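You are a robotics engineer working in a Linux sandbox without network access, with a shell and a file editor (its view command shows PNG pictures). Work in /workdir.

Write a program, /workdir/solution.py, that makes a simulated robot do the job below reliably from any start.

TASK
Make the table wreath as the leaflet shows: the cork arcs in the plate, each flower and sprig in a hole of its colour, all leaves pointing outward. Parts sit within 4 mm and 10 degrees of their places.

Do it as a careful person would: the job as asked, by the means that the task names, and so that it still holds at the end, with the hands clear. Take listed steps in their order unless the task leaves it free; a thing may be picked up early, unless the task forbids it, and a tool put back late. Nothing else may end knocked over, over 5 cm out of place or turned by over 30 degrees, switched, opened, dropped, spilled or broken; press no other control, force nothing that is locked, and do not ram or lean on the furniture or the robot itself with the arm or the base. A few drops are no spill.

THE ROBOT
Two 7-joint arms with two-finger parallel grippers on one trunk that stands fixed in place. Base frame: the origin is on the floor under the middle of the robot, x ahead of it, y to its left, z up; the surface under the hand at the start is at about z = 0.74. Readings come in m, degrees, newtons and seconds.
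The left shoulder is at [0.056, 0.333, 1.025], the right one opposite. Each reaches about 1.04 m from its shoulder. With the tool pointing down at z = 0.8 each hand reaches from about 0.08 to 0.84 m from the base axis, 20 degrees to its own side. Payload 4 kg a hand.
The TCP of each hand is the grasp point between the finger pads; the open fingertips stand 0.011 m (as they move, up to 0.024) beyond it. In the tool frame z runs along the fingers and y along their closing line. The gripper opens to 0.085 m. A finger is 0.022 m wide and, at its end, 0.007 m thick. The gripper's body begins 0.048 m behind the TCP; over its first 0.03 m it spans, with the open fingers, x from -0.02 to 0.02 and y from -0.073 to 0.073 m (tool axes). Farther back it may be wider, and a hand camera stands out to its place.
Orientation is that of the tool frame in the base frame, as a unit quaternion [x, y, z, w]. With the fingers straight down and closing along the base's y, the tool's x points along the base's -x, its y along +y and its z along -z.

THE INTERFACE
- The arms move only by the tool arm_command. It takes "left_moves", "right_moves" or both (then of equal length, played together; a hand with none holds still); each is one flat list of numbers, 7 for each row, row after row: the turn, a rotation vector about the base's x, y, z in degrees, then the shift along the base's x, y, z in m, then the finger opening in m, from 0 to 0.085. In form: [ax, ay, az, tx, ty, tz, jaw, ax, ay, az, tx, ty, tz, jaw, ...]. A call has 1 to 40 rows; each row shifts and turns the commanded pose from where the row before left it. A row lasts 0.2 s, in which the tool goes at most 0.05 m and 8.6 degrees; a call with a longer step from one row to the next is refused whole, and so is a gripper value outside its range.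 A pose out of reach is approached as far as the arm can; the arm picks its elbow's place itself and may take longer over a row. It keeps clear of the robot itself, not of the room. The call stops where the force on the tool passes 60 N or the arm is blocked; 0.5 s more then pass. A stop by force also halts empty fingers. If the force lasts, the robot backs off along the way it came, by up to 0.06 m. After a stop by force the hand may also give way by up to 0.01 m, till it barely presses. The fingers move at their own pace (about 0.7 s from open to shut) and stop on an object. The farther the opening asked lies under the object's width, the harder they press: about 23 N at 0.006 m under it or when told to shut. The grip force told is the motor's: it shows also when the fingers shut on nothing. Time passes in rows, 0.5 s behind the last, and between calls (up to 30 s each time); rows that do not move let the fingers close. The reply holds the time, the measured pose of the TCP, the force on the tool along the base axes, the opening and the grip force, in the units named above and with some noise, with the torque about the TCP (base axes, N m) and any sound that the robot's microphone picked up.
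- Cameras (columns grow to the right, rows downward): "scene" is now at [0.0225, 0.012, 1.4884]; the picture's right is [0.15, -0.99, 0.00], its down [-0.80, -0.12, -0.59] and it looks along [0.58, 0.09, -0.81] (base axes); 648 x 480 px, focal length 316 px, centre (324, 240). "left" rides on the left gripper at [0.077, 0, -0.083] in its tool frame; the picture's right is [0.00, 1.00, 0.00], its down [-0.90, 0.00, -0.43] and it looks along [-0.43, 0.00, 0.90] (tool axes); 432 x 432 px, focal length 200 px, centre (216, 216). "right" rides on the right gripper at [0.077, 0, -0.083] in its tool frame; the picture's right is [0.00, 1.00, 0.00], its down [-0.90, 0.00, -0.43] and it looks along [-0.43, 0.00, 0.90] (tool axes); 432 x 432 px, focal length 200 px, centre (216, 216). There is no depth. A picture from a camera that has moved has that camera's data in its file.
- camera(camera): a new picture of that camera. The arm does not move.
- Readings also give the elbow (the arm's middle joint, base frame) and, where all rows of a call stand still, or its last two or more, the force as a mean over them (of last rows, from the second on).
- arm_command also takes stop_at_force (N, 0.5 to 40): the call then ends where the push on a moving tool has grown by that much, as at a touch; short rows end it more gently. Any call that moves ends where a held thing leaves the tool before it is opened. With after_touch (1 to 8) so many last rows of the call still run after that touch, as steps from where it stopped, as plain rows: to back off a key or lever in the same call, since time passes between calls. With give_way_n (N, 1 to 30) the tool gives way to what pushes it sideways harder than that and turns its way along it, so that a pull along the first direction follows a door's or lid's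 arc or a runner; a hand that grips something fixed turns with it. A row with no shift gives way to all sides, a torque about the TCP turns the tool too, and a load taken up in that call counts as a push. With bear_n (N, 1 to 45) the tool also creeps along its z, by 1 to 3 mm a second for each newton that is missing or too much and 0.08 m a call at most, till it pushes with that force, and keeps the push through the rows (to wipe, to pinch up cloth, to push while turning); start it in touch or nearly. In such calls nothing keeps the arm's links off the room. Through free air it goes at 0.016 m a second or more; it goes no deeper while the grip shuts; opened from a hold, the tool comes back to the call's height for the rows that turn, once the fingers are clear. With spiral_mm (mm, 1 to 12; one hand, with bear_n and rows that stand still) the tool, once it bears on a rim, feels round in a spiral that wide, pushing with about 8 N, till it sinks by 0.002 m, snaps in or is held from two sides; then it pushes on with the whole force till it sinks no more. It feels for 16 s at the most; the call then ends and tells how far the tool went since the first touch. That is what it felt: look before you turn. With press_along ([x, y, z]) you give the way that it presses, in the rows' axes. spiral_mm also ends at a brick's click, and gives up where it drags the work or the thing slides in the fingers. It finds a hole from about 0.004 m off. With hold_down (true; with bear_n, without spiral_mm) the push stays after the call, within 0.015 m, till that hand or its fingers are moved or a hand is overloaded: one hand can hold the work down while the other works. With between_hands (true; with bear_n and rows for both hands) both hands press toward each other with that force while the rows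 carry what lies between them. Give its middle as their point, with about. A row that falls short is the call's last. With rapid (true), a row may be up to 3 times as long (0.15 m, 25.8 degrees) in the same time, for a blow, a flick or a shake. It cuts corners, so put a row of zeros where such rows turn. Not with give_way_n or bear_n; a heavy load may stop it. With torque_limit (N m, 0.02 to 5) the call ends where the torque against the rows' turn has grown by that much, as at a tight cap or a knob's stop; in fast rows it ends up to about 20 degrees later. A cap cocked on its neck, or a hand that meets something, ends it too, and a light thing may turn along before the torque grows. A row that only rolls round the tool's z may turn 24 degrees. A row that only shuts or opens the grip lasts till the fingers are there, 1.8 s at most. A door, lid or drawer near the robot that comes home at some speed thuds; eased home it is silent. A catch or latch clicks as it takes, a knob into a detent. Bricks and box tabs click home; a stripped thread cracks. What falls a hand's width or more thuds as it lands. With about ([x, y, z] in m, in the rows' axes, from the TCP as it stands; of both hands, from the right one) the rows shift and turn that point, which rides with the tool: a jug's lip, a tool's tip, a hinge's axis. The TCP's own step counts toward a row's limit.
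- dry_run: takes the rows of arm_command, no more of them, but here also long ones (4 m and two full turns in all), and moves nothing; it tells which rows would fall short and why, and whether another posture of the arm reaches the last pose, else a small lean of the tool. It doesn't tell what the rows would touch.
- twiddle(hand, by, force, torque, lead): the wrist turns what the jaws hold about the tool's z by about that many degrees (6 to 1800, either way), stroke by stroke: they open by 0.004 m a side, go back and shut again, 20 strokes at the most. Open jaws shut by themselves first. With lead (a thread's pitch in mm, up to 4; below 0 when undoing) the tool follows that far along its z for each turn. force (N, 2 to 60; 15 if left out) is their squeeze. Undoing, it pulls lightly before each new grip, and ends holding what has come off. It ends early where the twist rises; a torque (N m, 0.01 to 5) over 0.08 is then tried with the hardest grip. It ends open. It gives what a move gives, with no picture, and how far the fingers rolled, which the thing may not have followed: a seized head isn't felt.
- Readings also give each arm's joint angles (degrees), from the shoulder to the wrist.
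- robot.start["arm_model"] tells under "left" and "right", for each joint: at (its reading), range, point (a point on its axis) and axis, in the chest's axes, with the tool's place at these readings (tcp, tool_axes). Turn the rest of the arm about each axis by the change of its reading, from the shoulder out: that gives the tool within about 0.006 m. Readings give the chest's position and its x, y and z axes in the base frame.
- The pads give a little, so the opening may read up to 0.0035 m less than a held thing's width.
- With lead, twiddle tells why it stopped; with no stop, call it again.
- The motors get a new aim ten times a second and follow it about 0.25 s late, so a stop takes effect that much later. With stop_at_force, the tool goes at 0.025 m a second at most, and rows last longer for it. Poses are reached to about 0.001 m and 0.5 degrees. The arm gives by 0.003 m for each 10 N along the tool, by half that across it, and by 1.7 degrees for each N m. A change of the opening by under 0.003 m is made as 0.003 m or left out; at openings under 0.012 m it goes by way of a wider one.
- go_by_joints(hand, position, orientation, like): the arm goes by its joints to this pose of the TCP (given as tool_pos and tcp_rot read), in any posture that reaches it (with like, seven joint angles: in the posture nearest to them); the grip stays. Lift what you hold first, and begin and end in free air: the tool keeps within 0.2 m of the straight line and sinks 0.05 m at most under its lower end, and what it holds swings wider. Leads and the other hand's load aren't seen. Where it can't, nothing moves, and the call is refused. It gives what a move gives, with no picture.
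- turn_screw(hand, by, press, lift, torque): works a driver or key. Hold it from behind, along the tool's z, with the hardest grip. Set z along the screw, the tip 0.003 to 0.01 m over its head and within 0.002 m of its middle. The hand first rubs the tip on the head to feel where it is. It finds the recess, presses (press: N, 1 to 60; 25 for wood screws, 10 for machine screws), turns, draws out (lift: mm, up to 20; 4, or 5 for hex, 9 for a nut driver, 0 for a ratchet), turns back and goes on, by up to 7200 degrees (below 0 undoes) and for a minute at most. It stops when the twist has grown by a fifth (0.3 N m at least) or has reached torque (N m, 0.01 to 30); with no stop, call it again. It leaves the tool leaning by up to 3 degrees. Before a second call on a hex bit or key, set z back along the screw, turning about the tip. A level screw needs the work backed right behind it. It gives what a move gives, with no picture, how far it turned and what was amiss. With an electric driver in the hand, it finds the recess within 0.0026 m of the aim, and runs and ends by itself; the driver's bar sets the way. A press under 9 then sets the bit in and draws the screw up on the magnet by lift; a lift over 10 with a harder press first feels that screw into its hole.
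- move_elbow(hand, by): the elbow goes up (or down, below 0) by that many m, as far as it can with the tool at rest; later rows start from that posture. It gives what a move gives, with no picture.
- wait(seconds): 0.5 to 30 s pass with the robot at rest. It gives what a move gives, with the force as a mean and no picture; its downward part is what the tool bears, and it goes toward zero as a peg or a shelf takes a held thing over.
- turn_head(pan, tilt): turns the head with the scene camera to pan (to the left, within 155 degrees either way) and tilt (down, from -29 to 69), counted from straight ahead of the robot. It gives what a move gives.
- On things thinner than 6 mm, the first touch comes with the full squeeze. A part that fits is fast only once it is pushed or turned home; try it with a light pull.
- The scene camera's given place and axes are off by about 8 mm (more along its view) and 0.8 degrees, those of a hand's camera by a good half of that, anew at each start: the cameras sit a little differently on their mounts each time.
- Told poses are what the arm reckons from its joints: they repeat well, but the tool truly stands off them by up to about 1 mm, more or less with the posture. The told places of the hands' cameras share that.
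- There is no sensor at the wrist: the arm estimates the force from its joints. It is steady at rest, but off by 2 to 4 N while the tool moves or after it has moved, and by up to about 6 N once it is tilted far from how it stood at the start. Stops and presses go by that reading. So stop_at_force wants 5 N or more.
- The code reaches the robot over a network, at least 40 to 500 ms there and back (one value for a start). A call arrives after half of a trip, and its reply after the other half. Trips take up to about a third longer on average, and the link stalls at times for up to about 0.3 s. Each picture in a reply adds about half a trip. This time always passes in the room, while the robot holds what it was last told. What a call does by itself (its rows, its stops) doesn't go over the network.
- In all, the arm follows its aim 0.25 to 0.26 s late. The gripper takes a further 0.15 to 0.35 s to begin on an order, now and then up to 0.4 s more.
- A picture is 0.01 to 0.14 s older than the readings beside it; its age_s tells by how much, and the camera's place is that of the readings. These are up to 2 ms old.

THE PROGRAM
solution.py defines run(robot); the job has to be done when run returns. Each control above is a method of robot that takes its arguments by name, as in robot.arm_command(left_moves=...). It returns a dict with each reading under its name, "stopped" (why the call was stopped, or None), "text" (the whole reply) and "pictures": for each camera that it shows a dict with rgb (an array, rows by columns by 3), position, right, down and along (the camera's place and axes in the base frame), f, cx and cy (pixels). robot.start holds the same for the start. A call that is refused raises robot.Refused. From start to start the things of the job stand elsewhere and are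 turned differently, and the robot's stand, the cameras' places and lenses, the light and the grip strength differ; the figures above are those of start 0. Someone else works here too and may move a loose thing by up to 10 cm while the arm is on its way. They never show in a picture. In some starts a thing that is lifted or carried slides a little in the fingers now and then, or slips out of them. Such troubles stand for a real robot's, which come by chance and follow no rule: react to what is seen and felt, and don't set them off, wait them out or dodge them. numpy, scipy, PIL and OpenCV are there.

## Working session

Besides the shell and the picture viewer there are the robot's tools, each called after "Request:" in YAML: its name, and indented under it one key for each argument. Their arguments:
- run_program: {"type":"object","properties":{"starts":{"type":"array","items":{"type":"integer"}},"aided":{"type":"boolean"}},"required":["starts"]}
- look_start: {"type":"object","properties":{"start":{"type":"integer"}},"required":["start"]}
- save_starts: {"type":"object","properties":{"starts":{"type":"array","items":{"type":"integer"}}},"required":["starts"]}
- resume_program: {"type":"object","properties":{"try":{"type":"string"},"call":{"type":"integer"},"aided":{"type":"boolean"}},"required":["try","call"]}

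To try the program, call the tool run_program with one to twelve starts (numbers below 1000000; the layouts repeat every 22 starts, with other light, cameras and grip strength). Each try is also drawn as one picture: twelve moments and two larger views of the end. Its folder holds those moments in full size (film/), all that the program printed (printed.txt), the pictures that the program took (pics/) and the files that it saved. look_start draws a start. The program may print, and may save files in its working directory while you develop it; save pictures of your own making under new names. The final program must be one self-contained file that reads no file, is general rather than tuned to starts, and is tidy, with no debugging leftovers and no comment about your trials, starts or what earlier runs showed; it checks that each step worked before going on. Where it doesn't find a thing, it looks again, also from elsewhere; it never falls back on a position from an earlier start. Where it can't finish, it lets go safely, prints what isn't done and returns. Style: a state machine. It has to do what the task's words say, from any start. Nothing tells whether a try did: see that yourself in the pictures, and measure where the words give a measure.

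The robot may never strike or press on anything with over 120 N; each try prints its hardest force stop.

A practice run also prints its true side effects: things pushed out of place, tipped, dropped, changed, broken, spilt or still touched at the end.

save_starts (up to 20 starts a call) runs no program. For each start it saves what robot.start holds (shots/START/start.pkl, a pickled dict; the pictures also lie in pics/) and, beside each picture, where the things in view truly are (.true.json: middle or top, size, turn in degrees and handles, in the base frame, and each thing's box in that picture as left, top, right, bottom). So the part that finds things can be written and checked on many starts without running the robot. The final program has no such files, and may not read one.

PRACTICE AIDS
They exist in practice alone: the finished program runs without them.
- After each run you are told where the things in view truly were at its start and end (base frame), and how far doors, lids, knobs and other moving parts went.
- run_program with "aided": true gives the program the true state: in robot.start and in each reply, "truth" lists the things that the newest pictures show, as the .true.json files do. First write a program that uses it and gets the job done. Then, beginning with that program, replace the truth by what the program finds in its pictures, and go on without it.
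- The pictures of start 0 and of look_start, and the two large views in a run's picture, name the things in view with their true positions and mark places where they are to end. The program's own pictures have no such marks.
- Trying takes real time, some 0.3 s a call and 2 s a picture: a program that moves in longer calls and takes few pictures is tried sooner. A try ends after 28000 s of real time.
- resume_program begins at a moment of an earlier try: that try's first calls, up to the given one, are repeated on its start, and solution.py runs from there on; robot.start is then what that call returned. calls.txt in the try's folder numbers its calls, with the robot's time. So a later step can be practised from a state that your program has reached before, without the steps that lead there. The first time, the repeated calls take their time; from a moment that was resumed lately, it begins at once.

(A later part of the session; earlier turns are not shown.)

View /workdir/tmp/c1.png

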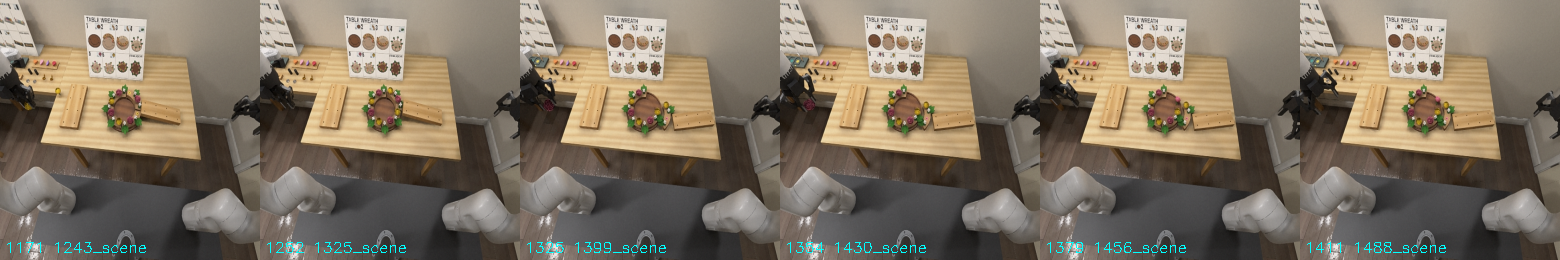

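```bash
cd /workdir && cat src/z_job.py
```

```text
# ---------------------------------------------------------------- the job

# Where each hand looks in a survey: x, y outward from the plate, and the view's azimuth (outward) and elevation.
SURVEY = ((0.70, 0.12, 0, 60), (0.76, 0.36, 30, 58), (0.56, 0.45, 60, 66), (0.52, 0.24, 110, 66),
          (0.36, 0.38, 150, 72), (0.48, 0.26, 200, 66), (0.34, 0.08, 240, 72))
# How each hand looks at the wreath: azimuth, elevation and distance.
MEASURING_VIEWS = ((220, 68, 0.26), (140, 76, 0.17), (60, 66, 0.24), (-30, 56, 0.18), (-90, 28, 0.24))
REVIEWING_VIEWS = ((60, 68, 0.24), (150, 72, 0.24), (230, 68, 0.24))
# Where an arc is aimed, try by try, in its own frame: outward it has more room between the dividers.
ARC_AIMS = MM * np.array([(1.0, 0, 0), (1.3, 1.7, 0), (1.3, -1.7, 0), (2.3, 0, 0), (-0.4, 0, 0)])
STEM_AIMS = np.array([0 * X, *(1.4 * MM * heading(np.arange(0, 720, 144.0)))])
MOST_TRIES = 8  # with one hold on a thing
MOST_SEARCHES = 5  # in vain, for one thing
MOST_SETBACKS = 60


class Job:
    """The state machine.  Each state is a method that does one step, checks it and returns the next state."""

    def __init__(self, robot):
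        self.rig, self.bench = Rig(robot), Bench()
        self.pilot = Pilot(self.bench)
        self.planner = Planner(self.rig, self.bench, self.pilot)
        self.hands = list(self.rig.hands.values())
        self.held, self.slot, self.kind, self.hole, self.own_view = None, None, None, None, None
        self.surveys, self.setbacks, self.tries_with_held = 0, 0, 0
        self.survey_due, self.wreath_measured = True, False
        self.reviewed, self.adjustments, self.awry = set(), Counter(), []
        self.trouble_spots, self.searches = [], Counter()

    def run(self):
        state = self.choose
        while state:
            _state(self, state)  # DEV
            try:
                state = state()
            except (Setback, self.rig.robot.Refused, ValueError, IndexError, cv2.error) as setback:
                print(f"{state.__name__}: {setback}")
                if not isinstance(setback, (Setback, self.rig.robot.Refused)): import traceback; print("ERROR: " + traceback.format_exc())  # DEV
                self.setbacks += 1
                state = None if state == self.finish else self.recover if self.setbacks < MOST_SETBACKS else self.finish
        self.report()

    # ---- helpers

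    def take_turn(self, hand):
        self.pilot.rest(hand.other)
        return hand

    def hold(self, held):
        self.held = held
        for hand in self.hands:
            hand.load = np.zeros((0, 4))
        if held:
            held.hand.load = moved_balls(held.pose, held.kind.balls if held.kind else arc_balls())

    @staticmethod
    def grips(hand, grasp):
        """Whether the hand holds a thing by that grasp; a light grip that has slackened is made good first."""
        if grasp.light and hand.force < 0.7 * LIGHT_GRIP:
            hand.squeeze(grasp.width)
        return hand.force > 4 and 0.35 * grasp.width < hand.opening < grasp.width + 5 * MM

    def check_hold(self):
        if not self.grips(self.held.hand, self.held.grasp):
            raise Setback("the thing has left the fingers")

    def search_for(self, name):
        self.searches[name] += 1
        self.survey_due = True
        raise Setback(f"no loose {name} is known")

    def troubles_at(self, place):
        return sum(length((place - spot)[:2]) < 0.035 for spot in self.trouble_spots)

    def least_gap(self, place):
        """The room that the fingers must have there: less each time that taking a thing has failed."""
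        return MM * (0.5 - 1.5 * min(self.troubles_at(place) - 1, 4))

    def wait_over(self, move):
        self.take_turn(move.hand).grip(move.grasp.wide)
        try:
            self.pilot.travel(move.hand, move.posture)
        except Setback:
            self.planner.failed.append(move)
            raise
        return self.pilot.look(move.hand)

    def close_on(self, move, target):
        """Brings the open fingers round a thing and shuts them; draws back where that goes wrong."""
        hand, grasp = move.hand, move.grasp
        if hand.line(drawn_back(target, 0.035), step=0.025) and hand.line(target, step=5 * MM, stop_at_force=9):
            hand.settle(target, 0.6 * MM)
            if grasp.light:
                hand.squeeze(grasp.width)
            else:
                hand.grip(0)
            print("  gripped", grasp.family, hand.opening, hand.force, np.round(difference(hand.tool, target)[0] / MM, 1))  # DEV
            if self.grips(hand, grasp):
                return
            hand.grip(max(grasp.wide, hand.opening + 6 * MM))
        self.planner.failed.append(move)
        self.pilot.rise(hand, 0.035)
        raise Setback(f"the fingers did not get round the {grasp.family}")

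    def let_go(self, spare=8 * MM, back=0.03):
        hand = self.held.hand
        hand.grip(hand.opening + spare)
        self.hold(None)
        self.pilot.rise(hand, back)

    @staticmethod
    def press_down(hand, target, beyond):
        """Lowers the hand gently to the target and a little beyond; tells how far over it something bore it."""
        hand.line(shifted(target, -beyond * Z), step=1.5 * MM, stop_at_force=6)
        return hand.tool[2, 3] - target[2, 3]

    def views_of_wreath(self, hands, angles):
        views = []
        for hand in hands:
            self.take_turn(hand)
            views += [self.pilot.look_along(hand, self.bench.plate[:3, 3], distance, elevation, hand.side * azimuth)
                      for azimuth, elevation, distance in angles]
        for view in views:
            view.blank(self.bench.leaflet)
        return views

    def spot_from_afar(self):
        """Roughly where the plate is, by the head's camera, which looks round if need be."""
        pan, tilt = self.rig.readings["head pan, tilt"]
        for aside in (0, 25, -25):
            if aside:
                self.rig.readings = self.rig.robot.turn_head(pan=pan + aside, tilt=tilt)
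            view = self.rig.look("scene")
            plate = spot_plate([view])
            if plate is not None:
                return view, plate
        raise Setback("no plate in sight")

    def find_plate_again(self, hand):
        """Locates the plate afresh with a free hand, after it has not been where it was."""
        self.take_turn(hand)
        self.pilot.rest(hand)
        plate = self.spot_from_afar()[1]
        self.bench.locate_plate(self.pilot.look_round(hand, plate, 0.25, 70, 3))

    # ---- states

    def choose(self):
        """Picks the next step in the leaflet's order."""
        bench = self.bench
        if self.survey_due:
            return self.survey
        if len(bench.seated_arcs) < 4:
            return self.fetch_arc if self.searches["arc"] <= MOST_SEARCHES else self.finish
        if not self.wreath_measured:
            return self.measure_wreath
        for kind in KINDS:
            self.kind = kind
            if bench.free_holes(kind) and self.searches[kind.name] <= MOST_SEARCHES:
                return self.fetch_part
            if kind not in self.reviewed and kind is not ROSE:
                return self.review
        return self.finish

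    def survey(self):
        """Looks over the whole table, each time from somewhat other places."""
        bench, pilot = self.bench, self.pilot
        for hand in self.hands:
            pilot.rest(hand)
        scene, plate = self.spot_from_afar()
        if not self.surveys and (leaflet := find_leaflet([scene], plate)) is not None:
            bench.leaflet = leaflet_balls(leaflet)
        shift = 0.04 * heading(137.5 * self.surveys) * min(self.surveys, 1)
        self.surveys += 1
        views = []
        for hand in self.hands:
            self.take_turn(hand)
            views += [pilot.look_along(hand, shift + (x, plate[1] + hand.side * y, TABLE), 0.35, elevation,
                                       hand.side * azimuth) for x, y, azimuth, elevation in SURVEY]
        if len({sighting.camera for sighting in self.rig.sightings}) < len(HANDS):
            self.rig.calibrate(views, TABLE + ARC_HEIGHT)
        if (leaflet := find_leaflet(views, plate)) is not None:
            bench.leaflet = leaflet_balls(leaflet)
        for view in views:
            view.blank(bench.leaflet)
        bench.racks = find_racks(views) or bench.racks
        bench.locate_plate(views)
        bench.locate_arcs(views)
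        bench.draw_relief()
        bench.locate_parts(views, np.array([np.mean(SEARCH_X), bench.plate[1, 3], TABLE]), (0.4, 0.59))
        bench.find_leads(views)
        print("  survey", bench.plate[:2, 3], bearing(bench.plate[:3, 0]), len(bench.loose_arcs), len(bench.racks), [sum(p.kind is k for p in bench.loose_parts) for k in KINDS])  # DEV
        self.survey_due = False
        return self.choose

    def fetch_arc(self):
        bench, planner = self.bench, self.planner
        if not bench.loose_arcs:
            self.search_for("arc")
        far_first = sorted(range(4), key=lambda slot: -apply(bench.slot(slot), ARC_MIDDLE)[0])
        slots = [slot for slot in far_first[:2 if len(bench.seated_arcs) < 2 else 4] if slot not in bench.seated_arcs]
        topmost = max(bench.loose_arcs, key=lambda arc: apply(arc, ARC_MIDDLE)[2])
        arc, self.slot, move = planner.arc_move([topmost] if aloft(topmost) else bench.loose_arcs, slots,
                                                MM * (0.5 - min(self.setbacks, 5)))
        hand = self.take_turn(move.hand)
        views = self.pilot.look_round(hand, apply(arc, ARC_MIDDLE), 0.18, 62, 3)
        closer = fit_loose_arc(views, arc) if aloft(arc) else None
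        if not aloft(arc):
            for view in views:
                view.block(apply(bench.plate, PLATE_RADIUS * heading(np.arange(0, 360, 15.0))))
            self.rig.calibrate(views, TABLE + ARC_HEIGHT)
        print("  mount", hand.name, (self.rig.mounts[hand.name][:3, 3] / MM).round(1), "aloft" * bool(aloft(arc)), closer is not None and ((apply(closer, HOLES) - apply(arc, HOLES)) / MM).round(1).ravel())  # DEV
        seen = refit_arc([self.wait_over(move)], arc if closer is None else closer)
        bench.loose_arcs = [other for other in bench.loose_arcs if other is not arc]
        if seen is None or not same_arc(seen, arc, 6 * MM):
            self.survey_due = True
            raise Setback("the arc is not where it was")
        self.survey_due = True
        self.close_on(move, seen @ move.grasp.tool)
        self.survey_due, self.tries_with_held = False, 0
        self.hold(Held(hand, None, move.grasp, inverse(hand.tool) @ seen))
        self.searches["arc"] = 0
        bench.draw_relief()
        self.pilot.rise(hand)
        self.check_hold()
        return self.seat_arc

    def look_at_held_arc(self):
        """Fits the held arc anew; gives the picture, with the arc marked as hiding what is behind it."""
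        held, tool = self.held, self.held.hand.tool
        self.check_hold()
        view = self.pilot.look(held.hand)
        arc = fit_held_arc(view, tool @ held.pose, tool)
        if arc is None:
            raise Setback("the held arc's rings don't show")
        self.hold(held._replace(pose=inverse(tool) @ arc))
        print("  arc in hand", np.round(difference(held.pose, self.held.pose)[0] / MM, 1), difference(held.pose, self.held.pose)[1].round(1))  # DEV
        for piece in apply(arc, ARC_PIECES):
            view.block(piece)
        return view

    def seat_arc(self):
        """Measures the held arc and the plate in one picture, and lowers the arc into its quarter."""
        bench, hand, before = self.bench, self.take_turn(self.held.hand), self.bench.plate
        aside = min(self.tries_with_held, 1) * (0.03 * heading(137.5 * self.tries_with_held) + 0.02 * Z)
        hovers = [bench.slot(self.slot) @ pose(aside + (x, 0, 0.076)) for x in (-0.07, -0.05, -0.09)]
        self.pilot.go(hand, np.array(hovers) @ inverse(self.held.pose), np.array([0, 3, 3]))
        view = self.look_at_held_arc()
        try:
            bench.locate_plate([view])
        except Setback:
            self.find_plate_again(hand.other)
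            raise
        if length(difference(before, bench.plate)[0]) > 0.01:
            raise Setback("the plate was not where it had been")
        hand.line(shifted(bench.slot(self.slot) @ inverse(self.held.pose), 0.05 * Z))
        for aim in ARC_AIMS:
            target = bench.slot(self.slot) @ pose(aim) @ inverse(self.held.pose)
            if not hand.line(shifted(target, 0.012 * Z), step=5 * MM, stop_at_force=9):
                self.tries_with_held = MOST_TRIES
                raise Setback("the way down into the quarter is not free")
            hand.settle(shifted(target, 0.012 * Z))
            over = self.press_down(hand, target, 2 * MM)
            print("  arc over", round(over / MM, 1), self.rig.readings["stopped"])  # DEV
            if over < 2 * MM:
                self.let_go()
                return self.check_arc
            hand.line(shifted(target, 0.016 * Z))
            self.look_at_held_arc()
        raise Setback("the arc does not go into its place")

    def check_arc(self):
        bench, slot = self.bench, self.bench.slot(self.slot)
        hand = min(self.hands, key=lambda one: length(one.tool[:3, 3] - slot[:3, 3]))
        hand.grip(OPEN)
        self.survey_due = True
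        arc = refit_arc([self.pilot.look(hand)], slot)
        print("  arc seated", None if arc is None else (apply(inverse(slot) @ arc, HOLES[[0, 3]]) - HOLES[[0, 3]])[:, :2].ravel().round(4) / MM)  # DEV
        if arc is None or not bench.sits_in(arc, self.slot):
            raise Setback("the arc does not sit in its place")
        self.survey_due = False
        bench.seated_arcs[self.slot] = arc
        bench.draw_relief()
        return self.choose

    def measure_wreath(self):
        """Measures the holes with both hands, which also ties the hands' calibrations together."""
        bench = self.bench
        views = self.views_of_wreath(self.hands, MEASURING_VIEWS)
        self.rig.calibrate(views, CORK_TOP)
        bench.locate_plate(views)
        arcs = {slot: refit_arc(views, arc) for slot, arc in bench.seated_arcs.items()}
        bench.seated_arcs = {slot: arc for slot, arc in arcs.items() if arc is not None}
        print("  wreath", bench.plate[:2, 3], bearing(bench.plate[:3, 0]), [(hand.joint_offsets.round(2), (self.rig.mounts[hand.name][:3, 3] / MM).round(1)) for hand in self.hands])  # DEV
        if len(bench.seated_arcs) < 4:
            self.survey_due = True
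            raise Setback("an arc is not in its place")
        bench.draw_relief()
        self.wreath_measured = True
        return self.choose

    def fetch_part(self):
        bench, kind = self.bench, self.kind
        known = [part for part in bench.loose_parts if part.kind is kind]
        if not known:
            known = [lead for lead in bench.leads if lead.kind is kind][:1]
            bench.leads = [lead for lead in bench.leads if not any(lead is other for other in known)]
        if not known:
            self.search_for(kind.name)
        wanted = min(known, key=lambda part: self.troubles_at(part.middle) + length(part.middle - bench.plate[:3, 3]))
        looks = 2 + min(self.troubles_at(wanted.middle), 1)
        self.trouble_spots.append(wanted.middle)
        hand = self.take_turn(self.planner.hand_for(wanted.middle))
        views = self.pilot.look_round(hand, wanted.centre, 0.16, 55, looks)
        bench.locate_parts(views, wanted.middle, (0.05, 0.05))
        near = [part for part in bench.loose_parts if part.kind is kind and length(part.middle - wanted.middle) < 0.05]
        if not near:
            raise Setback(f"the {kind.name} is not where it was")
        part = min(near, key=lambda part: length(part.middle - wanted.middle))
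        move = self.planner.part_move(part, self.least_gap(wanted.middle))
        last = Silhouette(self.wait_over(move), kind, part.middle)
        seen = Fitter([last] + silhouettes_of(views, kind, part.middle), bench).refine(part.pose)
        fit = Fitter([last], bench).judge(seen)
        print("  part", kind.name, part.middle.round(4), round(part.tilt), np.round(fit[1:], 2), np.round(difference(part.pose, seen)[0] / MM, 1), difference(part.pose, seen)[1].round(1))  # DEV
        _show("part", [last] + silhouettes_of(views, kind, part.middle), seen)  # DEV
        if fit.seen < max(0.3, fit.missed) or length(Part(kind, seen).balls - part.balls).max() > 7 * MM:
            raise Setback(f"the {kind.name} does not lie as it seemed to")
        self.close_on(move, seen @ move.grasp.tool)
        bench.loose_parts = [other for other in bench.loose_parts if other is not part]
        self.hold(Held(move.hand, kind, move.grasp, inverse(move.hand.tool) @ seen))
        self.tries_with_held = self.searches[kind.name] = 0
        self.pilot.rise(move.hand)
        self.check_hold()
        self.trouble_spots = [spot for spot in self.trouble_spots if length(spot - wanted.middle) > 0.02]
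        return self.carry

    def carry(self):
        """Decides what to do with the thing in the hand."""
        self.check_hold()
        self.tries_with_held += 1 if self.held.kind else 2
        if self.tries_with_held > MOST_TRIES:
            return self.put_down
        if not self.held.kind:
            return self.seat_arc
        return self.inspect if self.planner.planting(self.held) else self.hand_over

    def refit_held(self, sights):
        """Fits the held part anew to views, out of which the other parts are taken first."""
        held = self.held
        for view, _ in sights:
            for part in [*self.bench.loose_parts, *self.bench.planted.values()]:
                if part.kind.leafy or part.kind is held.kind:
                    view.blank(part.balls)
        _held(self, sights)  # DEV
        self.hold(held._replace(pose=fit_held_part(sights, held.kind, held.pose, held.grasp)))

    def hand_over(self):
        giver, kind = self.take_turn(self.held.hand), self.held.kind
        posture, spun, move = self.planner.handover(self.held)
        self.hold(self.held._replace(pose=spun))
        taker = move.hand
        self.pilot.travel(giver, posture)
        self.check_hold()
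        taker.grip(move.grasp.wide)
        self.pilot.travel(taker, move.posture)
        self.refit_held([(self.rig.look(hand.name), giver.tool) for hand in (taker, giver)])
        if length(moved_balls(spun, kind.balls) - giver.load).max() > 7 * MM:
            return self.carry
        part = giver.tool @ self.held.pose
        self.close_on(move, part @ move.grasp.tool)
        giver.grip(giver.opening + 0.011)
        self.hold(Held(taker, kind, move.grasp, inverse(taker.tool) @ part))
        giver.line(drawn_back(giver.aim, 0.04), drawn_back(giver.aim, 0.1), step=0.02)
        return self.carry

    def inspect(self):
        """Has the other hand look at the stem from three sides, to know how the part sits in the fingers."""
        held, station = self.held, self.planner.station + 0.04 * Z
        hand, watcher = held.hand, held.hand.other
        seat = self.planner.planting(held)[1]
        yaws = np.arange(-180, 180, 15)
        stands = [pose(station - held.kind.middle, turn(Z, yaw) @ seat[:3, :3]) @ inverse(held.pose) for yaw in yaws]
        if length(hand.tool[:3, 3] - station) > 0.1:
            self.take_turn(hand)
            if self.tries_with_held > 2:
                self.pilot.go(hand, stands, np.abs(np.abs(yaws) - 180) / 60)
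        self.pilot.aim_camera(watcher, station - 0.02 * Z, 0.18 + 0.02 * (self.tries_with_held % 3 == 0), 0,
                              lambda azimuth: abs(wrap(azimuth + watcher.side * 95)) / 15)
        sights, taken = [], []
        for liked in (180, 90, 0):
            crowding = sum(np.maximum(90 - np.abs(wrap(yaws - yaw)), 0) / 5 for yaw in taken)
            taken.append(yaws[self.pilot.go(hand, stands, np.abs(np.abs(yaws) - liked) / 60 + crowding)])
            self.check_hold()
            sights.append((self.rig.look(watcher.name), hand.tool))
        print("  yaws", taken)  # DEV
        self.own_view = self.rig.look(hand.name)
        self.refit_held(sights + [(self.own_view, hand.tool)])
        return self.plant if self.planner.planting(self.held) else self.carry

    def slide_since(self, earlier, view):
        part = Part(self.held.kind, self.held.hand.tool @ self.held.pose)
        for other in self.bench.planted.values():
            view.blank(other.balls[length(other.balls[:, :3] - view.eye) < length(part.middle - view.eye) - 0.02])
        return picture_shift(earlier, view, part)

    def plant(self):
        bench, held, hand = self.bench, self.held, self.take_turn(self.held.hand)
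        hole, seat = self.planner.planting(held)
        target = seat @ inverse(held.pose)
        hover = shifted(target, (HOVER + HOLE_DEPTH) * Z)
        self.pilot.go(hand, [hover])
        self.check_hold()
        view = self.rig.look(hand.name)
        if self.slide_since(self.own_view, view) > 1.0 * MM:
            raise Setback(f"the {held.kind.name} has slid in the fingers")
        offset = bench.hole_offset(view, hole)
        if offset is None:
            backward = -0.045 * heading(bearing(hover[:3, 0]) + np.array([0, -35, 35]))
            self.pilot.go(hand, [shifted(hover, back + 0.01 * Z) for back in backward], np.array([0, 3, 3]))
            offset = bench.hole_offset(self.rig.look(hand.name), hole)
            self.pilot.go(hand, [hover])
        if offset is None or length(offset) > 3.5 * MM:
            before = bench.mouth(hole)
            self.find_plate_again(hand.other)
            offset = bench.mouth(hole) - before
            if length(offset) > 2 * MM:
                raise Setback("the plate was not where it had been")
            self.pilot.go(self.take_turn(hand), [hover])
        else:
            bench.shift_arc(hole[0], offset)
        for aim in STEM_AIMS:
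            seated = shifted(target, offset + aim)
            hand.settle(shifted(seated, (HOLE_DEPTH + 4 * MM) * Z))
            over = self.press_down(hand, seated, 1.5 * MM)
            slide = self.slide_since(view, self.rig.look(hand.name))
            print("  over", round(over / MM, 1), self.rig.readings["stopped"], "slide", round(slide / MM, 1), "lateral", (difference(hand.tool, seated)[0] / MM).round(1), (aim / MM).round(1))  # DEV
            self.check_hold()
            if over < 12 * MM or slide > 1.0 * MM:
                break
            hand.line(shifted(seated, (HOLE_DEPTH + 5 * MM) * Z))
        if over > 12 * MM or slide > 3.5 * MM:
            raise Setback(f"the {held.kind.name} did not go into its hole")
        self.let_go()
        bench.planted[hole] = Part(held.kind, bench.seat(hole))
        self.hole = hole
        if over > 1.5 * MM:
            self.tamp(hand, hole)
        return self.check_planted

    def tamp(self, hand, hole):
        """Presses a part home with the shut fingers."""
        top = self.bench.mouth(hole) + (self.bench.planted[hole].kind.height - HOLE_DEPTH + tip_reach(0)) * Z
        targets = [pose(top, turn(Z, yaw) @ DOWN) for yaw in range(0, 360, 30)]
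        hand.grip(0)
        target = targets[self.pilot.go(hand, [shifted(T, 0.03 * Z) for T in targets])]
        hand.line(shifted(target, 0.016 * Z))
        self.press_down(hand, target, 3 * MM)
        print("  tamped", round((hand.tool[2, 3] - target[2, 3]) / MM, 1))  # DEV
        self.pilot.rise(hand)

    def examine(self, views, hole):
        """The part in the hole as the views show it, or None where it is not there."""
        bench, kind = self.bench, self.bench.planted[hole].kind
        seat = bench.seat(hole)
        silhouettes = silhouettes_of(views, kind, apply(seat, kind.middle))
        if not silhouettes:
            return None
        guesses = [seat @ pose(axes=turn(Z, yaw)) for yaw in range(0, 360, 10 if kind.leafy else 360)]
        fit = Fitter(silhouettes, bench).best(guesses, 1)
        part = Part(kind, fit.pose)
        off = part.middle - apply(seat, kind.middle)
        if len(silhouettes) == 1:
            off = np.cross(off, unit(silhouettes[0].view.eye - part.middle))
        print("  examine", hole, kind.name, np.round(fit[2:4], 2), (off / MM).round(1), round(wrap(bearing(part.pose[:3, 0]) - bearing(seat[:3, 0])), 1), round(part.tilt, 1), _truth(part.centre, bench))  # DEV
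        _show("exam%d%d" % hole, silhouettes, fit.pose)  # DEV
        return part if fit.seen > 0.35 and fit.missed < 0.25 and length(off[:2]) < 7 * MM and off[2] < 0.014 else None

    def check_planted(self):
        hole, mouth = self.hole, self.bench.mouth(self.hole)
        hand = min(self.hands, key=lambda one: length(one.tool[:3, 3] - mouth))
        hand.grip(OPEN)
        if not (self.examine([self.pilot.look(hand)], hole)
                or self.examine(self.pilot.look_round(hand, mouth, 0.17, 62), hole)):
            self.survey_due = True
            raise Setback(f"the {self.bench.planted.pop(hole).kind.name} does not stand in its hole")
        return self.choose

    def review(self):
        """Looks at all that is planted, and lists what is missing, stands proud or is turned."""
        bench = self.bench
        views = self.views_of_wreath(self.hands, REVIEWING_VIEWS)
        bench.locate_plate(views)
        self.awry = []
        for hole in list(bench.planted):
            part = self.examine(views, hole)
            if part:
                bench.planted[hole] = part
                if bench.stands_proud(hole) or bench.twist(hole) > (4.5 if self.kind is SPRIG else 6.5):
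                    self.awry.append(hole)
            else:
                self.survey_due = True
                del bench.planted[hole]
        if any(self.adjustments[hole] < 2 for hole in self.awry):
            return self.adjust
        if not self.survey_due:
            self.reviewed.add(self.kind)
        return self.choose

    def adjust(self):
        """Presses home each part that stands proud, and turns each sprig whose leaf is off."""
        bench = self.bench
        for hole in [hole for hole in self.awry if self.adjustments[hole] < 2]:
            self.adjustments[hole] += 1
            if bench.stands_proud(hole):
                self.tamp(self.take_turn(self.planner.hand_for(bench.mouth(hole))), hole)
                continue
            move = self.planner.adjusting_move(hole)
            self.wait_over(move)
            self.close_on(move, move.target)
            mouth, spin = bench.mouth(hole), bearing(bench.seat(hole)[:3, 0]) - bearing(bench.planted[hole].pose[:3, 0])
            move.hand.settle(flat_pose(mouth, spin) @ pose(-mouth) @ move.target)
            move.hand.grip(move.hand.opening + 8 * MM)
            self.pilot.rise(move.hand, 0.03)
            bench.planted[hole] = Part(SPRIG, bench.seat(hole))
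        return self.choose

    def put_down(self):
        """Lays the held thing on the freest spot of the table beside the plate."""
        bench, hand = self.bench, self.take_turn(self.held.hand)
        spots = [bench.plate[:3, 3] + (dx, side * dy, TABLE - CORK_TOP)
                 for dx in (0, 0.05, 0.1) for dy in (0.18, 0.2) for side in (-1, 1)]
        targets, costs = [], []
        for spot, yaw in itertools.product(spots, range(0, 360, 45)):
            T = pose(spot, turn(Z, yaw) @ DOWN @ turn(Y, 0 if self.held.kind else -self.held.grasp.lean))
            load = moved_balls(T, hand.load)
            gaps = cKDTree(bench.obstacles(spot)[:, :2]).query(load[:, :2])[0] - load[:, 3]
            targets.append(shifted(T, (FLIGHT + 5 * MM - hand.height(T)) * Z))
            costs.append(200 * max(0.03 - gaps.min(), 0))
        self.pilot.go(hand, targets, np.array(costs))
        self.press_down(hand, shifted(hand.tool, -(FLIGHT + 4 * MM) * Z), 0.0)
        self.let_go(0.014)
        self.survey_due = True
        return self.choose

    def recover(self):
        """Gets the hands clear after a setback, and goes on with what is still held."""
        if self.held and not self.grips(self.held.hand, self.held.grasp):
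            self.held.hand.grip(self.held.grasp.wide)
            self.hold(None)
            self.survey_due = True
        for hand in self.hands:
            self.pilot.rise(hand)
        return self.carry if self.held else self.choose

    def finish(self):
        if self.held:
            self.put_down()
        for hand in self.hands:
            self.pilot.rise(hand)
            self.pilot.rest(hand)

    def report(self):
        bench = self.bench
        missing = {"arc": 4 - len(bench.seated_arcs)}
        for kind in KINDS:
            missing[kind.name] = 4 * HOLE_COLOURS.count(kind.hole) - sum(p.kind is kind for p in bench.planted.values())
        undone = [f"{count} {name}(s) not in place" for name, count in missing.items() if count]
        undone += [f"{len(self.awry)} part(s) awry"] if self.awry else []
        print("Not done: " + ", ".join(undone) if undone else "The wreath is made.")


def run(robot):
    Job(robot).run()
```

```bash
cd /workdir && cat src/d_bench.py
```

```text
# ---------------------------------------------------------------- arcs, plate, racks and leaflet

# An arc's frame has its origin at the centre of its curve, at the height of its top, and x through its middle.
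ARC_INNER, ARC_OUTER, ARC_HEIGHT, ARC_HALF_ANGLE = 0.073, 0.115, 0.024, 43.6
ARC_MIDDLE = np.array([0.094, 0, 0])
ARC_PIECES = np.array([[radius * heading(angle + end) - depth * Z for end in (-7.5, 7.5) for depth in (0, ARC_HEIGHT)
                        for radius in (ARC_INNER - MM, ARC_OUTER + 2 * MM)] for angle in np.arange(-37.5, 40, 15)])
HOLE_COLOURS = ("green", "pink", "green", "yellow")
HOLES = heading(np.array([-33.75, -11.25, 11.25, 33.75])) * np.array([[0.098], [0.093], [0.098], [0.093]])
PLATE_RADIUS, PLATE_TOP, CORK_TOP = 0.125, TABLE + 0.016, TABLE + 0.032


def flat_pose(place, yaw):
    return pose(place, turn(Z, yaw))


def fit_flat_pose(model, seen):
    """The level pose that lays the model's points best on the seen ones."""
    a, b = model - model.mean(0), seen - seen.mean(0)
    axes = turn(Z, bearing([(a[:, :2] * b[:, :2]).sum(), np.cross(a, b)[:, 2].sum()]))
    return pose(seen.mean(0) - axes @ model.mean(0), axes)


def ring_response(view, colour, middles):
    """How much a ring of that colour stands out at these places, against the brightness round it."""
    spokes = heading(np.arange(0, 360, 45.0))
    inside, outside = (view.sample(view.rgb, middles[..., None, :] + r * spokes) for r in (6.3 * MM, 11 * MM))
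    contrast = np.sort((inside - outside) @ np.float32(RING_CONTRAST[colour]), -1)
    return contrast[..., 1:5].mean(-1) / (np.median(outside[..., 1], -1) + 20)


def blobs(view, mask, z, smallest, largest):
    """The middles, at the height z, of the patches of a mask whose width lies in that range."""
    _, _, stats, middles = cv2.connectedComponentsWithStats((mask & (view.blocked == 0)).astype(np.uint8))
    places = view.on_level(middles[1:], z)
    pixel = view.project(places)[1] / view.f
    widths = pixel * np.sqrt(4 / np.pi * stats[1:, cv2.CC_STAT_AREA])
    return places[(widths > smallest) & (widths < largest) & (pixel < 4 * MM)]


def measure_rings(view, arc):
    """The rings of the arc that show well, by hole number."""
    places = apply(arc, HOLES)
    found = {k: measure_ring(view, HOLE_COLOURS[k], places[k], arc[:3, :3]) for k in np.flatnonzero(view.sees(places))}
    return {k: middle for k, middle in found.items() if middle is not None}


def refit_arc(views, arc):
    """The arc's pose, at its known height and slant, from its rings in these views; None where too few show."""
    rings = [item for view in views for item in measure_rings(view, arc).items()]
    numbers, seen = np.array([k for k, _ in rings], int), np.array([middle for _, middle in rings])
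    while len(set(numbers)) >= 3:
        arc = fit_flat_pose(apply(arc, HOLES[numbers]), seen) @ arc
        miss = length(apply(arc, HOLES[numbers]) - seen)
        if miss.max() < 2 * MM:
            return arc
        numbers, seen = np.delete(numbers, miss.argmax()), np.delete(seen, miss.argmax(), 0)
    return None


def find_arcs(view, z):
    """The poses of the arcs whose top, at about the height z, shows in one view."""
    arcs = []
    yaws = np.arange(0, 360, 2.0)
    spread = np.array([(HOLES - HOLES[1]) @ turn(Z, yaw).T for yaw in yaws])
    for pink in blobs(view, view.scores["pink"] > 0, z, 8 * MM, 22 * MM):
        responses = np.array([ring_response(view, HOLE_COLOURS[k], pink + spread[:, k]) for k in (0, 2, 3)])
        best = np.clip(responses, 1e-3, 0.3).prod(0).argmax()
        if responses[:, best].min() > 0.03:
            arc = refit_arc([view], fit_flat_pose(HOLES, pink + spread[best]))
            arcs += [] if arc is None else [arc]
    return arcs


def fit_arc(views, arc, pivot, spread):
    """The pose that fits the arc's rings best, and how many rings each view shows.

    The arc may have shifted (m) and turned (radians) in the frame `pivot` by about `spread`.
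    """
    rings = [measure_rings(view, arc) for view in views]
    shown = [(view, list(own), view.project([*own.values()])[0]) for view, own in zip(views, rings) if own]

    def moved(x):
        return pivot @ pose((x * spread)[:3], Rotation.from_rotvec((x * spread)[3:]).as_matrix()) @ inverse(pivot) @ arc

    def residuals(x):
        places = apply(moved(x), HOLES)
        misses = [(view.project(places[numbers])[0] - pixels).ravel() / 0.25 for view, numbers, pixels in shown]
        return np.concatenate([x, *misses])

    return moved(least_squares(residuals, np.zeros(6), loss="soft_l1", f_scale=3.0).x), np.array([*map(len, rings)])


def fit_loose_arc(views, arc):
    """The pose of an arc that may lie at any height and slant, or None where its rings don't show from two sides."""
    for _ in range(2):
        arc, counts = fit_arc(views, arc, pose(apply(arc, ARC_MIDDLE)), np.array([0.01] * 3 + [0.2] * 3))
    if counts.max() < 3 or (counts >= 2).sum() < 2 or angle_between(arc[:3, 2], Z) > 45:
        return None
    return arc if aloft(arc) else refit_arc(views, flat_pose((*arc[:2, 3], TABLE + ARC_HEIGHT), bearing(arc[:3, 0])))


def fit_held_arc(view, arc, tool):
    """The pose of an arc that may have slid in the fingers of the tool, or None where too few rings show."""
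    if len(measure_rings(view, arc)) < 3:
        arc = next((found for found in find_arcs(view, arc[2, 3]) if same_arc(found, arc)), arc)
    arc, counts = fit_arc([view], arc, tool, np.array([5 * MM, 3 * MM, 2 * MM, 0.01, 0.08, 0.04]))
    return arc if counts[0] >= 2 else None


def aloft(arc):
    """Whether an arc lies on something other than the table."""
    return apply(arc, HOLES)[:, 2].max() > TABLE + ARC_HEIGHT + 4 * MM


def ring_evidence(views, colour, places):
    """How much the views agree on a ring of that colour at these places."""
    return sum(np.clip(ring_response(view, colour, places), 0, 0.3) * view.sees(places) for view in views) + 0.003


def arcs_through_rings(views, known):
    """The arcs other than the known ones, at any height and slant, each found from its pink ring."""
    turns = Rotation.from_euler("ZXY", list(itertools.product(range(0, 360, 3), range(-28, 29, 4), (-16, 0, 16))), True)
    spread = np.array([turns.apply(hole - HOLES[1]) for hole in HOLES])
    seeds, z = [], TABLE + ARC_HEIGHT
    for view in views:
        for pink in blobs(view, view.scores["pink"] > 0, z, 8 * MM, 24 * MM):
            ray = pink + np.outer(np.arange(0, 0.042, 2 * MM), (view.eye - pink) / (view.eye[2] - z))
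            evidence = ring_evidence(views, "pink", ray)
            seeds.append((evidence.max(), ray[evidence.argmax()]))
    arcs, tried = [], [apply(arc, HOLES[1]) for arc in known]
    for _, pink in sorted(seeds, key=lambda seed: -seed[0]):
        near = sorted((view for view in views if view.sees(pink)), key=lambda view: length(view.eye - pink))[:4]
        if len(near) > 1 and len(arcs) + len(known) < 4 and all(length(pink - other) > 6 * MM for other in tried):
            tried.append(pink)
            best = np.prod([ring_evidence(near, HOLE_COLOURS[k], pink + spread[k]) for k in (0, 2, 3)], 0).argmax()
            arc = fit_loose_arc(near, pose(pink, turns[best].as_matrix()) @ pose(-HOLES[1]))
            if arc is not None and not any(same_arc(arc, other, 0.015) for other in [*known, *arcs]):
                arcs.append(arc)
    return arcs


def same_arc(a, b, within=0.03):
    return length(apply(a, ARC_MIDDLE) - apply(b, ARC_MIDDLE)) < within and angle_between(a[:3, 0], b[:3, 0]) < 20


# The plate's frame has its origin in its middle, at the height of the seated arcs' tops, and x along a divider.
PLATE_PROFILE = np.array([[122.9, 0], [124.7, 2.2], [124.7, 12.8]]) * MM  # radius and depth of the rim's corners
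SEARCH_X, SEARCH_Y = (0.15, 1.0), (-0.7, 0.75)


def search_grid(step, z):
    return level_grid(np.arange(*SEARCH_X, step), np.arange(*SEARCH_Y, step), z)


def mosaic(views, images, grid):
    """The mean of the views' images over a grid of points, and how many views see each point."""
    seen = np.array([view.sees(grid) for view in views])
    values = np.array([view.sample(image.astype(np.float32), grid) for view, image in zip(views, images)])
    return ((values * seen).sum(0) / np.maximum(seen.sum(0), 1)).astype(np.float32), seen.sum(0)


def spot_plate(views):
    """Roughly where the brown plate is, or None."""
    step = 4 * MM
    grid = search_grid(step, PLATE_TOP)
    brown, _ = mosaic(views, [view.scores["plate"] > 0 for view in views], grid)
    r = np.hypot(*np.mgrid[-40:41, -40:41]) * step
    zones = [(r < 0.068, 1.0), (r < 0.122, 0.6), ((r > 0.13) & (r < 0.16), -1.5)]
    score = cv2.filter2D(brown, -1, sum(weight * zone / zone.sum() for zone, weight in zones))
    return grid.reshape(-1, 3)[score.argmax()] if score.max() > 0.5 else None


def fit_plate_middle(views, guess):
    """The plate's middle from its outline, and how many points of the outline speak for it."""
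    spokes, middle = heading(np.arange(0, 360, 3.0)), np.array([guess[0], guess[1], PLATE_TOP])
    pixel = min(length(middle - view.eye) / view.f for view in views)
    for reach, floor in ((12 * MM, 0.6), (5 * MM, 0.5), (3 * MM, 0.0)):
        edges = []
        for view in views:
            table = np.percentile(view.sample(view.rgb[..., 1], middle + 0.145 * spokes), 75)
            dark = -np.log(np.maximum(view.rgb[..., 1], np.float32(floor * table)) + 25)  # hides the rim's inner groove
            slope = ((view.eye - middle) @ spokes.T - PLATE_RADIUS) / (view.eye[2] - PLATE_TOP)
            rim = middle + (PLATE_PROFILE[:, 0] + slope[:, None] * PLATE_PROFILE[:, 1]).max(1)[:, None] * spokes
            offsets, rise = find_edges(view, dark, rim, spokes, reach + pixel, 0.4 * pixel)
            within, beyond = (view.sample(view.scores["plate"], rim + (offsets + k * pixel)[:, None] * spokes)
                              for k in (-3, 3))
            edges.append((offsets, rise * (within > beyond) * (within > -3)))
        offsets, rise = np.concatenate(edges, 1)
        outward = np.tile(spokes, (len(views), 1))
        shift, growth, good = fit_circle(offsets, outward, rise > 0.08, 0.6 * pixel, stiffness=12.0)
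        middle += shift
    sound = good.any() and length(outward[good].mean(0)) < 0.8 and abs(growth) < 1.0 * MM + pixel
    return middle, good.sum() * sound


def fit_plate_yaw(views, middle):
    """The direction of the dividers, whose tops are lighter than their flanks, or None."""
    angles = np.arange(0, 360, 0.2)
    lines = middle + heading(angles)[:, None] * np.linspace(0.078, 0.112, 12)[:, None]
    across, total = heading(angles + 90)[:, None], 0
    for view in views:
        light = np.log(view.rgb.sum(2) + 20)
        ridge = sum(sign * view.sample(light, lines + at * MM * across)
                    for at, sign in ((-2.5, -1), (-0.5, 1), (0.5, 1), (2.5, -1)))
        bare = view.sees(lines) & (view.sample(view.scores["plate"], lines) > -8)
        total = total + np.median(ridge * bare, 1).reshape(4, -1).sum(0)
    total = cv2.GaussianBlur(np.tile(total, 3)[None], (0, 0), 1.5)[0, len(total):2 * len(total)]
    return wrap(angles[total.argmax()], 90) if total.max() > 0.1 else None


LEAFLET_WIDTH, LEAFLET_HEIGHT, LEAFLET_LEAN = 0.425, 0.305, 30.0


def find_leaflet(views, plate):
    """The level pose of the middle of the leaflet's foot, where its white meets the table behind the plate."""
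    step, best = 4 * MM, (0.25, None)
    pale = [view.rgb[..., 2] > 0.8 * view.rgb[..., 1] for view in views]
    inside = np.abs(np.arange(-68, 69)) * step < LEAFLET_WIDTH / 2
    foot = np.where(inside, 1 / inside.sum(), -0.7 / (~inside).sum())
    kernel = np.array([-1.0 * inside / inside.sum()] * 3 + [0 * foot] + [foot] * 3) / 3
    for yaw in range(-14, 15, 2):
        grid = apply(flat_pose((*plate[:2], TABLE), yaw),
                     level_grid(np.arange(0.11, 0.55, step), np.arange(-0.62, 0.62, step), 0.0))
        score = cv2.filter2D(mosaic(views, pale, grid)[0], -1, kernel)[:, 68:-68]
        if score.max() > best[0]:
            best = (score.max(), flat_pose(grid[:, 68:-68].reshape(-1, 3)[score.argmax()], yaw))
    return best[1]


def leaflet_balls(leaflet):
    up = turn(Y, LEAFLET_LEAN) @ Z
    face = [h * up + w * Y + 0.006 * X for h in np.linspace(0, LEAFLET_HEIGHT, 21)
            for w in np.linspace(-0.5, 0.5, 29) * LEAFLET_WIDTH]
    return np.pad(apply(leaflet, face), ((0, 0), (0, 1)), constant_values=0.012)


RACK_TOP, RACK_LENGTH, RACK_PITCH = TABLE + 0.025, 0.27, 0.075
RACK_WIDTHS = {0.050: 0.085, 0.072: 0.120}  # by the distance between the two rows of holes
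Rack = namedtuple("Rack", "pose half holes")


def find_racks(views):
    """The two wooden racks, told by their two rows of four dark holes."""
    dots = []
    for view in views:
        light = view.rgb[..., 0]
        around = cv2.morphologyEx(light, cv2.MORPH_CLOSE, np.ones((11, 11), np.uint8))
        found = blobs(view, light < 0.62 * around, RACK_TOP, 2.5 * MM, 11 * MM)
        rim = found[:, None] + 9 * MM * heading(np.arange(0, 360, 45.0))
        R, G, B = np.moveaxis(view.sample(view.rgb, rim), -1, 0)
        dots.append(found[((R > 1.12 * G) & (R < 1.55 * G) & (B < 0.8 * G) & (B > 0.4 * G)).mean(1) > 0.8])
    dots = np.concatenate(dots)
    racks = []
    for rows, width in RACK_WIDTHS.items() if len(dots) else ():
        holes = level_grid(RACK_PITCH * (np.arange(4) - 1.5), [-rows / 2, rows / 2], 0.0).reshape(-1, 3)
        turned = np.array([holes @ turn(Z, yaw).T for yaw in range(-90, 90, 2)])
        seeds = dots[np.unique(np.round(dots / 0.008), axis=0, return_index=True)[1]]
        guesses = (seeds[:, None, None, None] + turned[:, None] - turned[:, :, None]).reshape(-1, 8, 3)
        gaps, nearest = cKDTree(dots).query(guesses, distance_upper_bound=6 * MM)
        support = np.maximum(1 - (gaps / (6 * MM)) ** 2, 0).sum(1)
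        likely = np.argsort(-support)[:400]
        covered = mosaic(views, [view.scores["green"] > 0 for view in views], guesses[likely])[0]
        best = likely[(support[likely] + 0.6 * (np.minimum(2 * covered, 1) * np.isinf(gaps[likely])).sum(1)).argmax()]
        hit = np.isfinite(gaps[best])
        if hit.sum() >= 4:
            T = fit_flat_pose(holes[hit], dots[nearest[best, hit]])
            racks.append(Rack(T, np.array([RACK_LENGTH, width]) / 2, apply(T, holes)))
    return racks


def rack_match(before, after, places, rise):
    """How well the pattern at a grid of places in one view shows in a later one, if they have risen by that much."""
    pair = ((before, places), (after, places + rise))
    bare = np.ones(places.shape[:2], np.float32)
    for view, points in pair:
        covered = np.max([view.scores[colour] for colour in ("green", "pink", "yellow", "white")], 0) > 0
        bare *= view.sample(cv2.dilate(view.blocked | covered, np.ones((7, 7), np.uint8)), points, outside=1) == 0
    lights = [np.log(view.sample(view.rgb[..., 0], points) + 40) * bare for view, points in pair]
    old, new = ((cv2.GaussianBlur(light, (0, 0), 1) / (cv2.GaussianBlur(bare, (0, 0), 1) + 1e-6)
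                 - cv2.GaussianBlur(light, (0, 0), 4) / (cv2.GaussianBlur(bare, (0, 0), 4) + 1e-6)) * bare
                for light in lights)
    return cv2.matchTemplate(new, old[2:-2, 2:-2], cv2.TM_CCORR_NORMED).max() if bare.sum() > 300 else 0.0


def rack_has_risen(before, after, rack, stem):
    """Whether the rack has come up with the stem between two views of the hand that draws the stem out."""
    x, (end, side) = apply(inverse(rack.pose), stem)[0], rack.half + 8 * MM
    cells = level_grid(np.arange(max(x - 0.09, -end), min(x + 0.09, end), MM), np.arange(-side, side, MM), 0.0)
    tipped = (cells[..., :1] * np.sign(x) + end) / (abs(x) + end)
    places, lift = apply(rack.pose, cells), after.eye - before.eye
    risen = max(rack_match(before, after, places, share * lever * lift)
                for share in (0.5, 0.75, 1.0) for lever in (1.0, tipped))
    print("  rack match", round(rack_match(before, after, places, 0.0), 2), "risen", round(risen, 2))  # DEV
    return risen > max(0.4, rack_match(before, after, places, 0.0) + 0.1)
```

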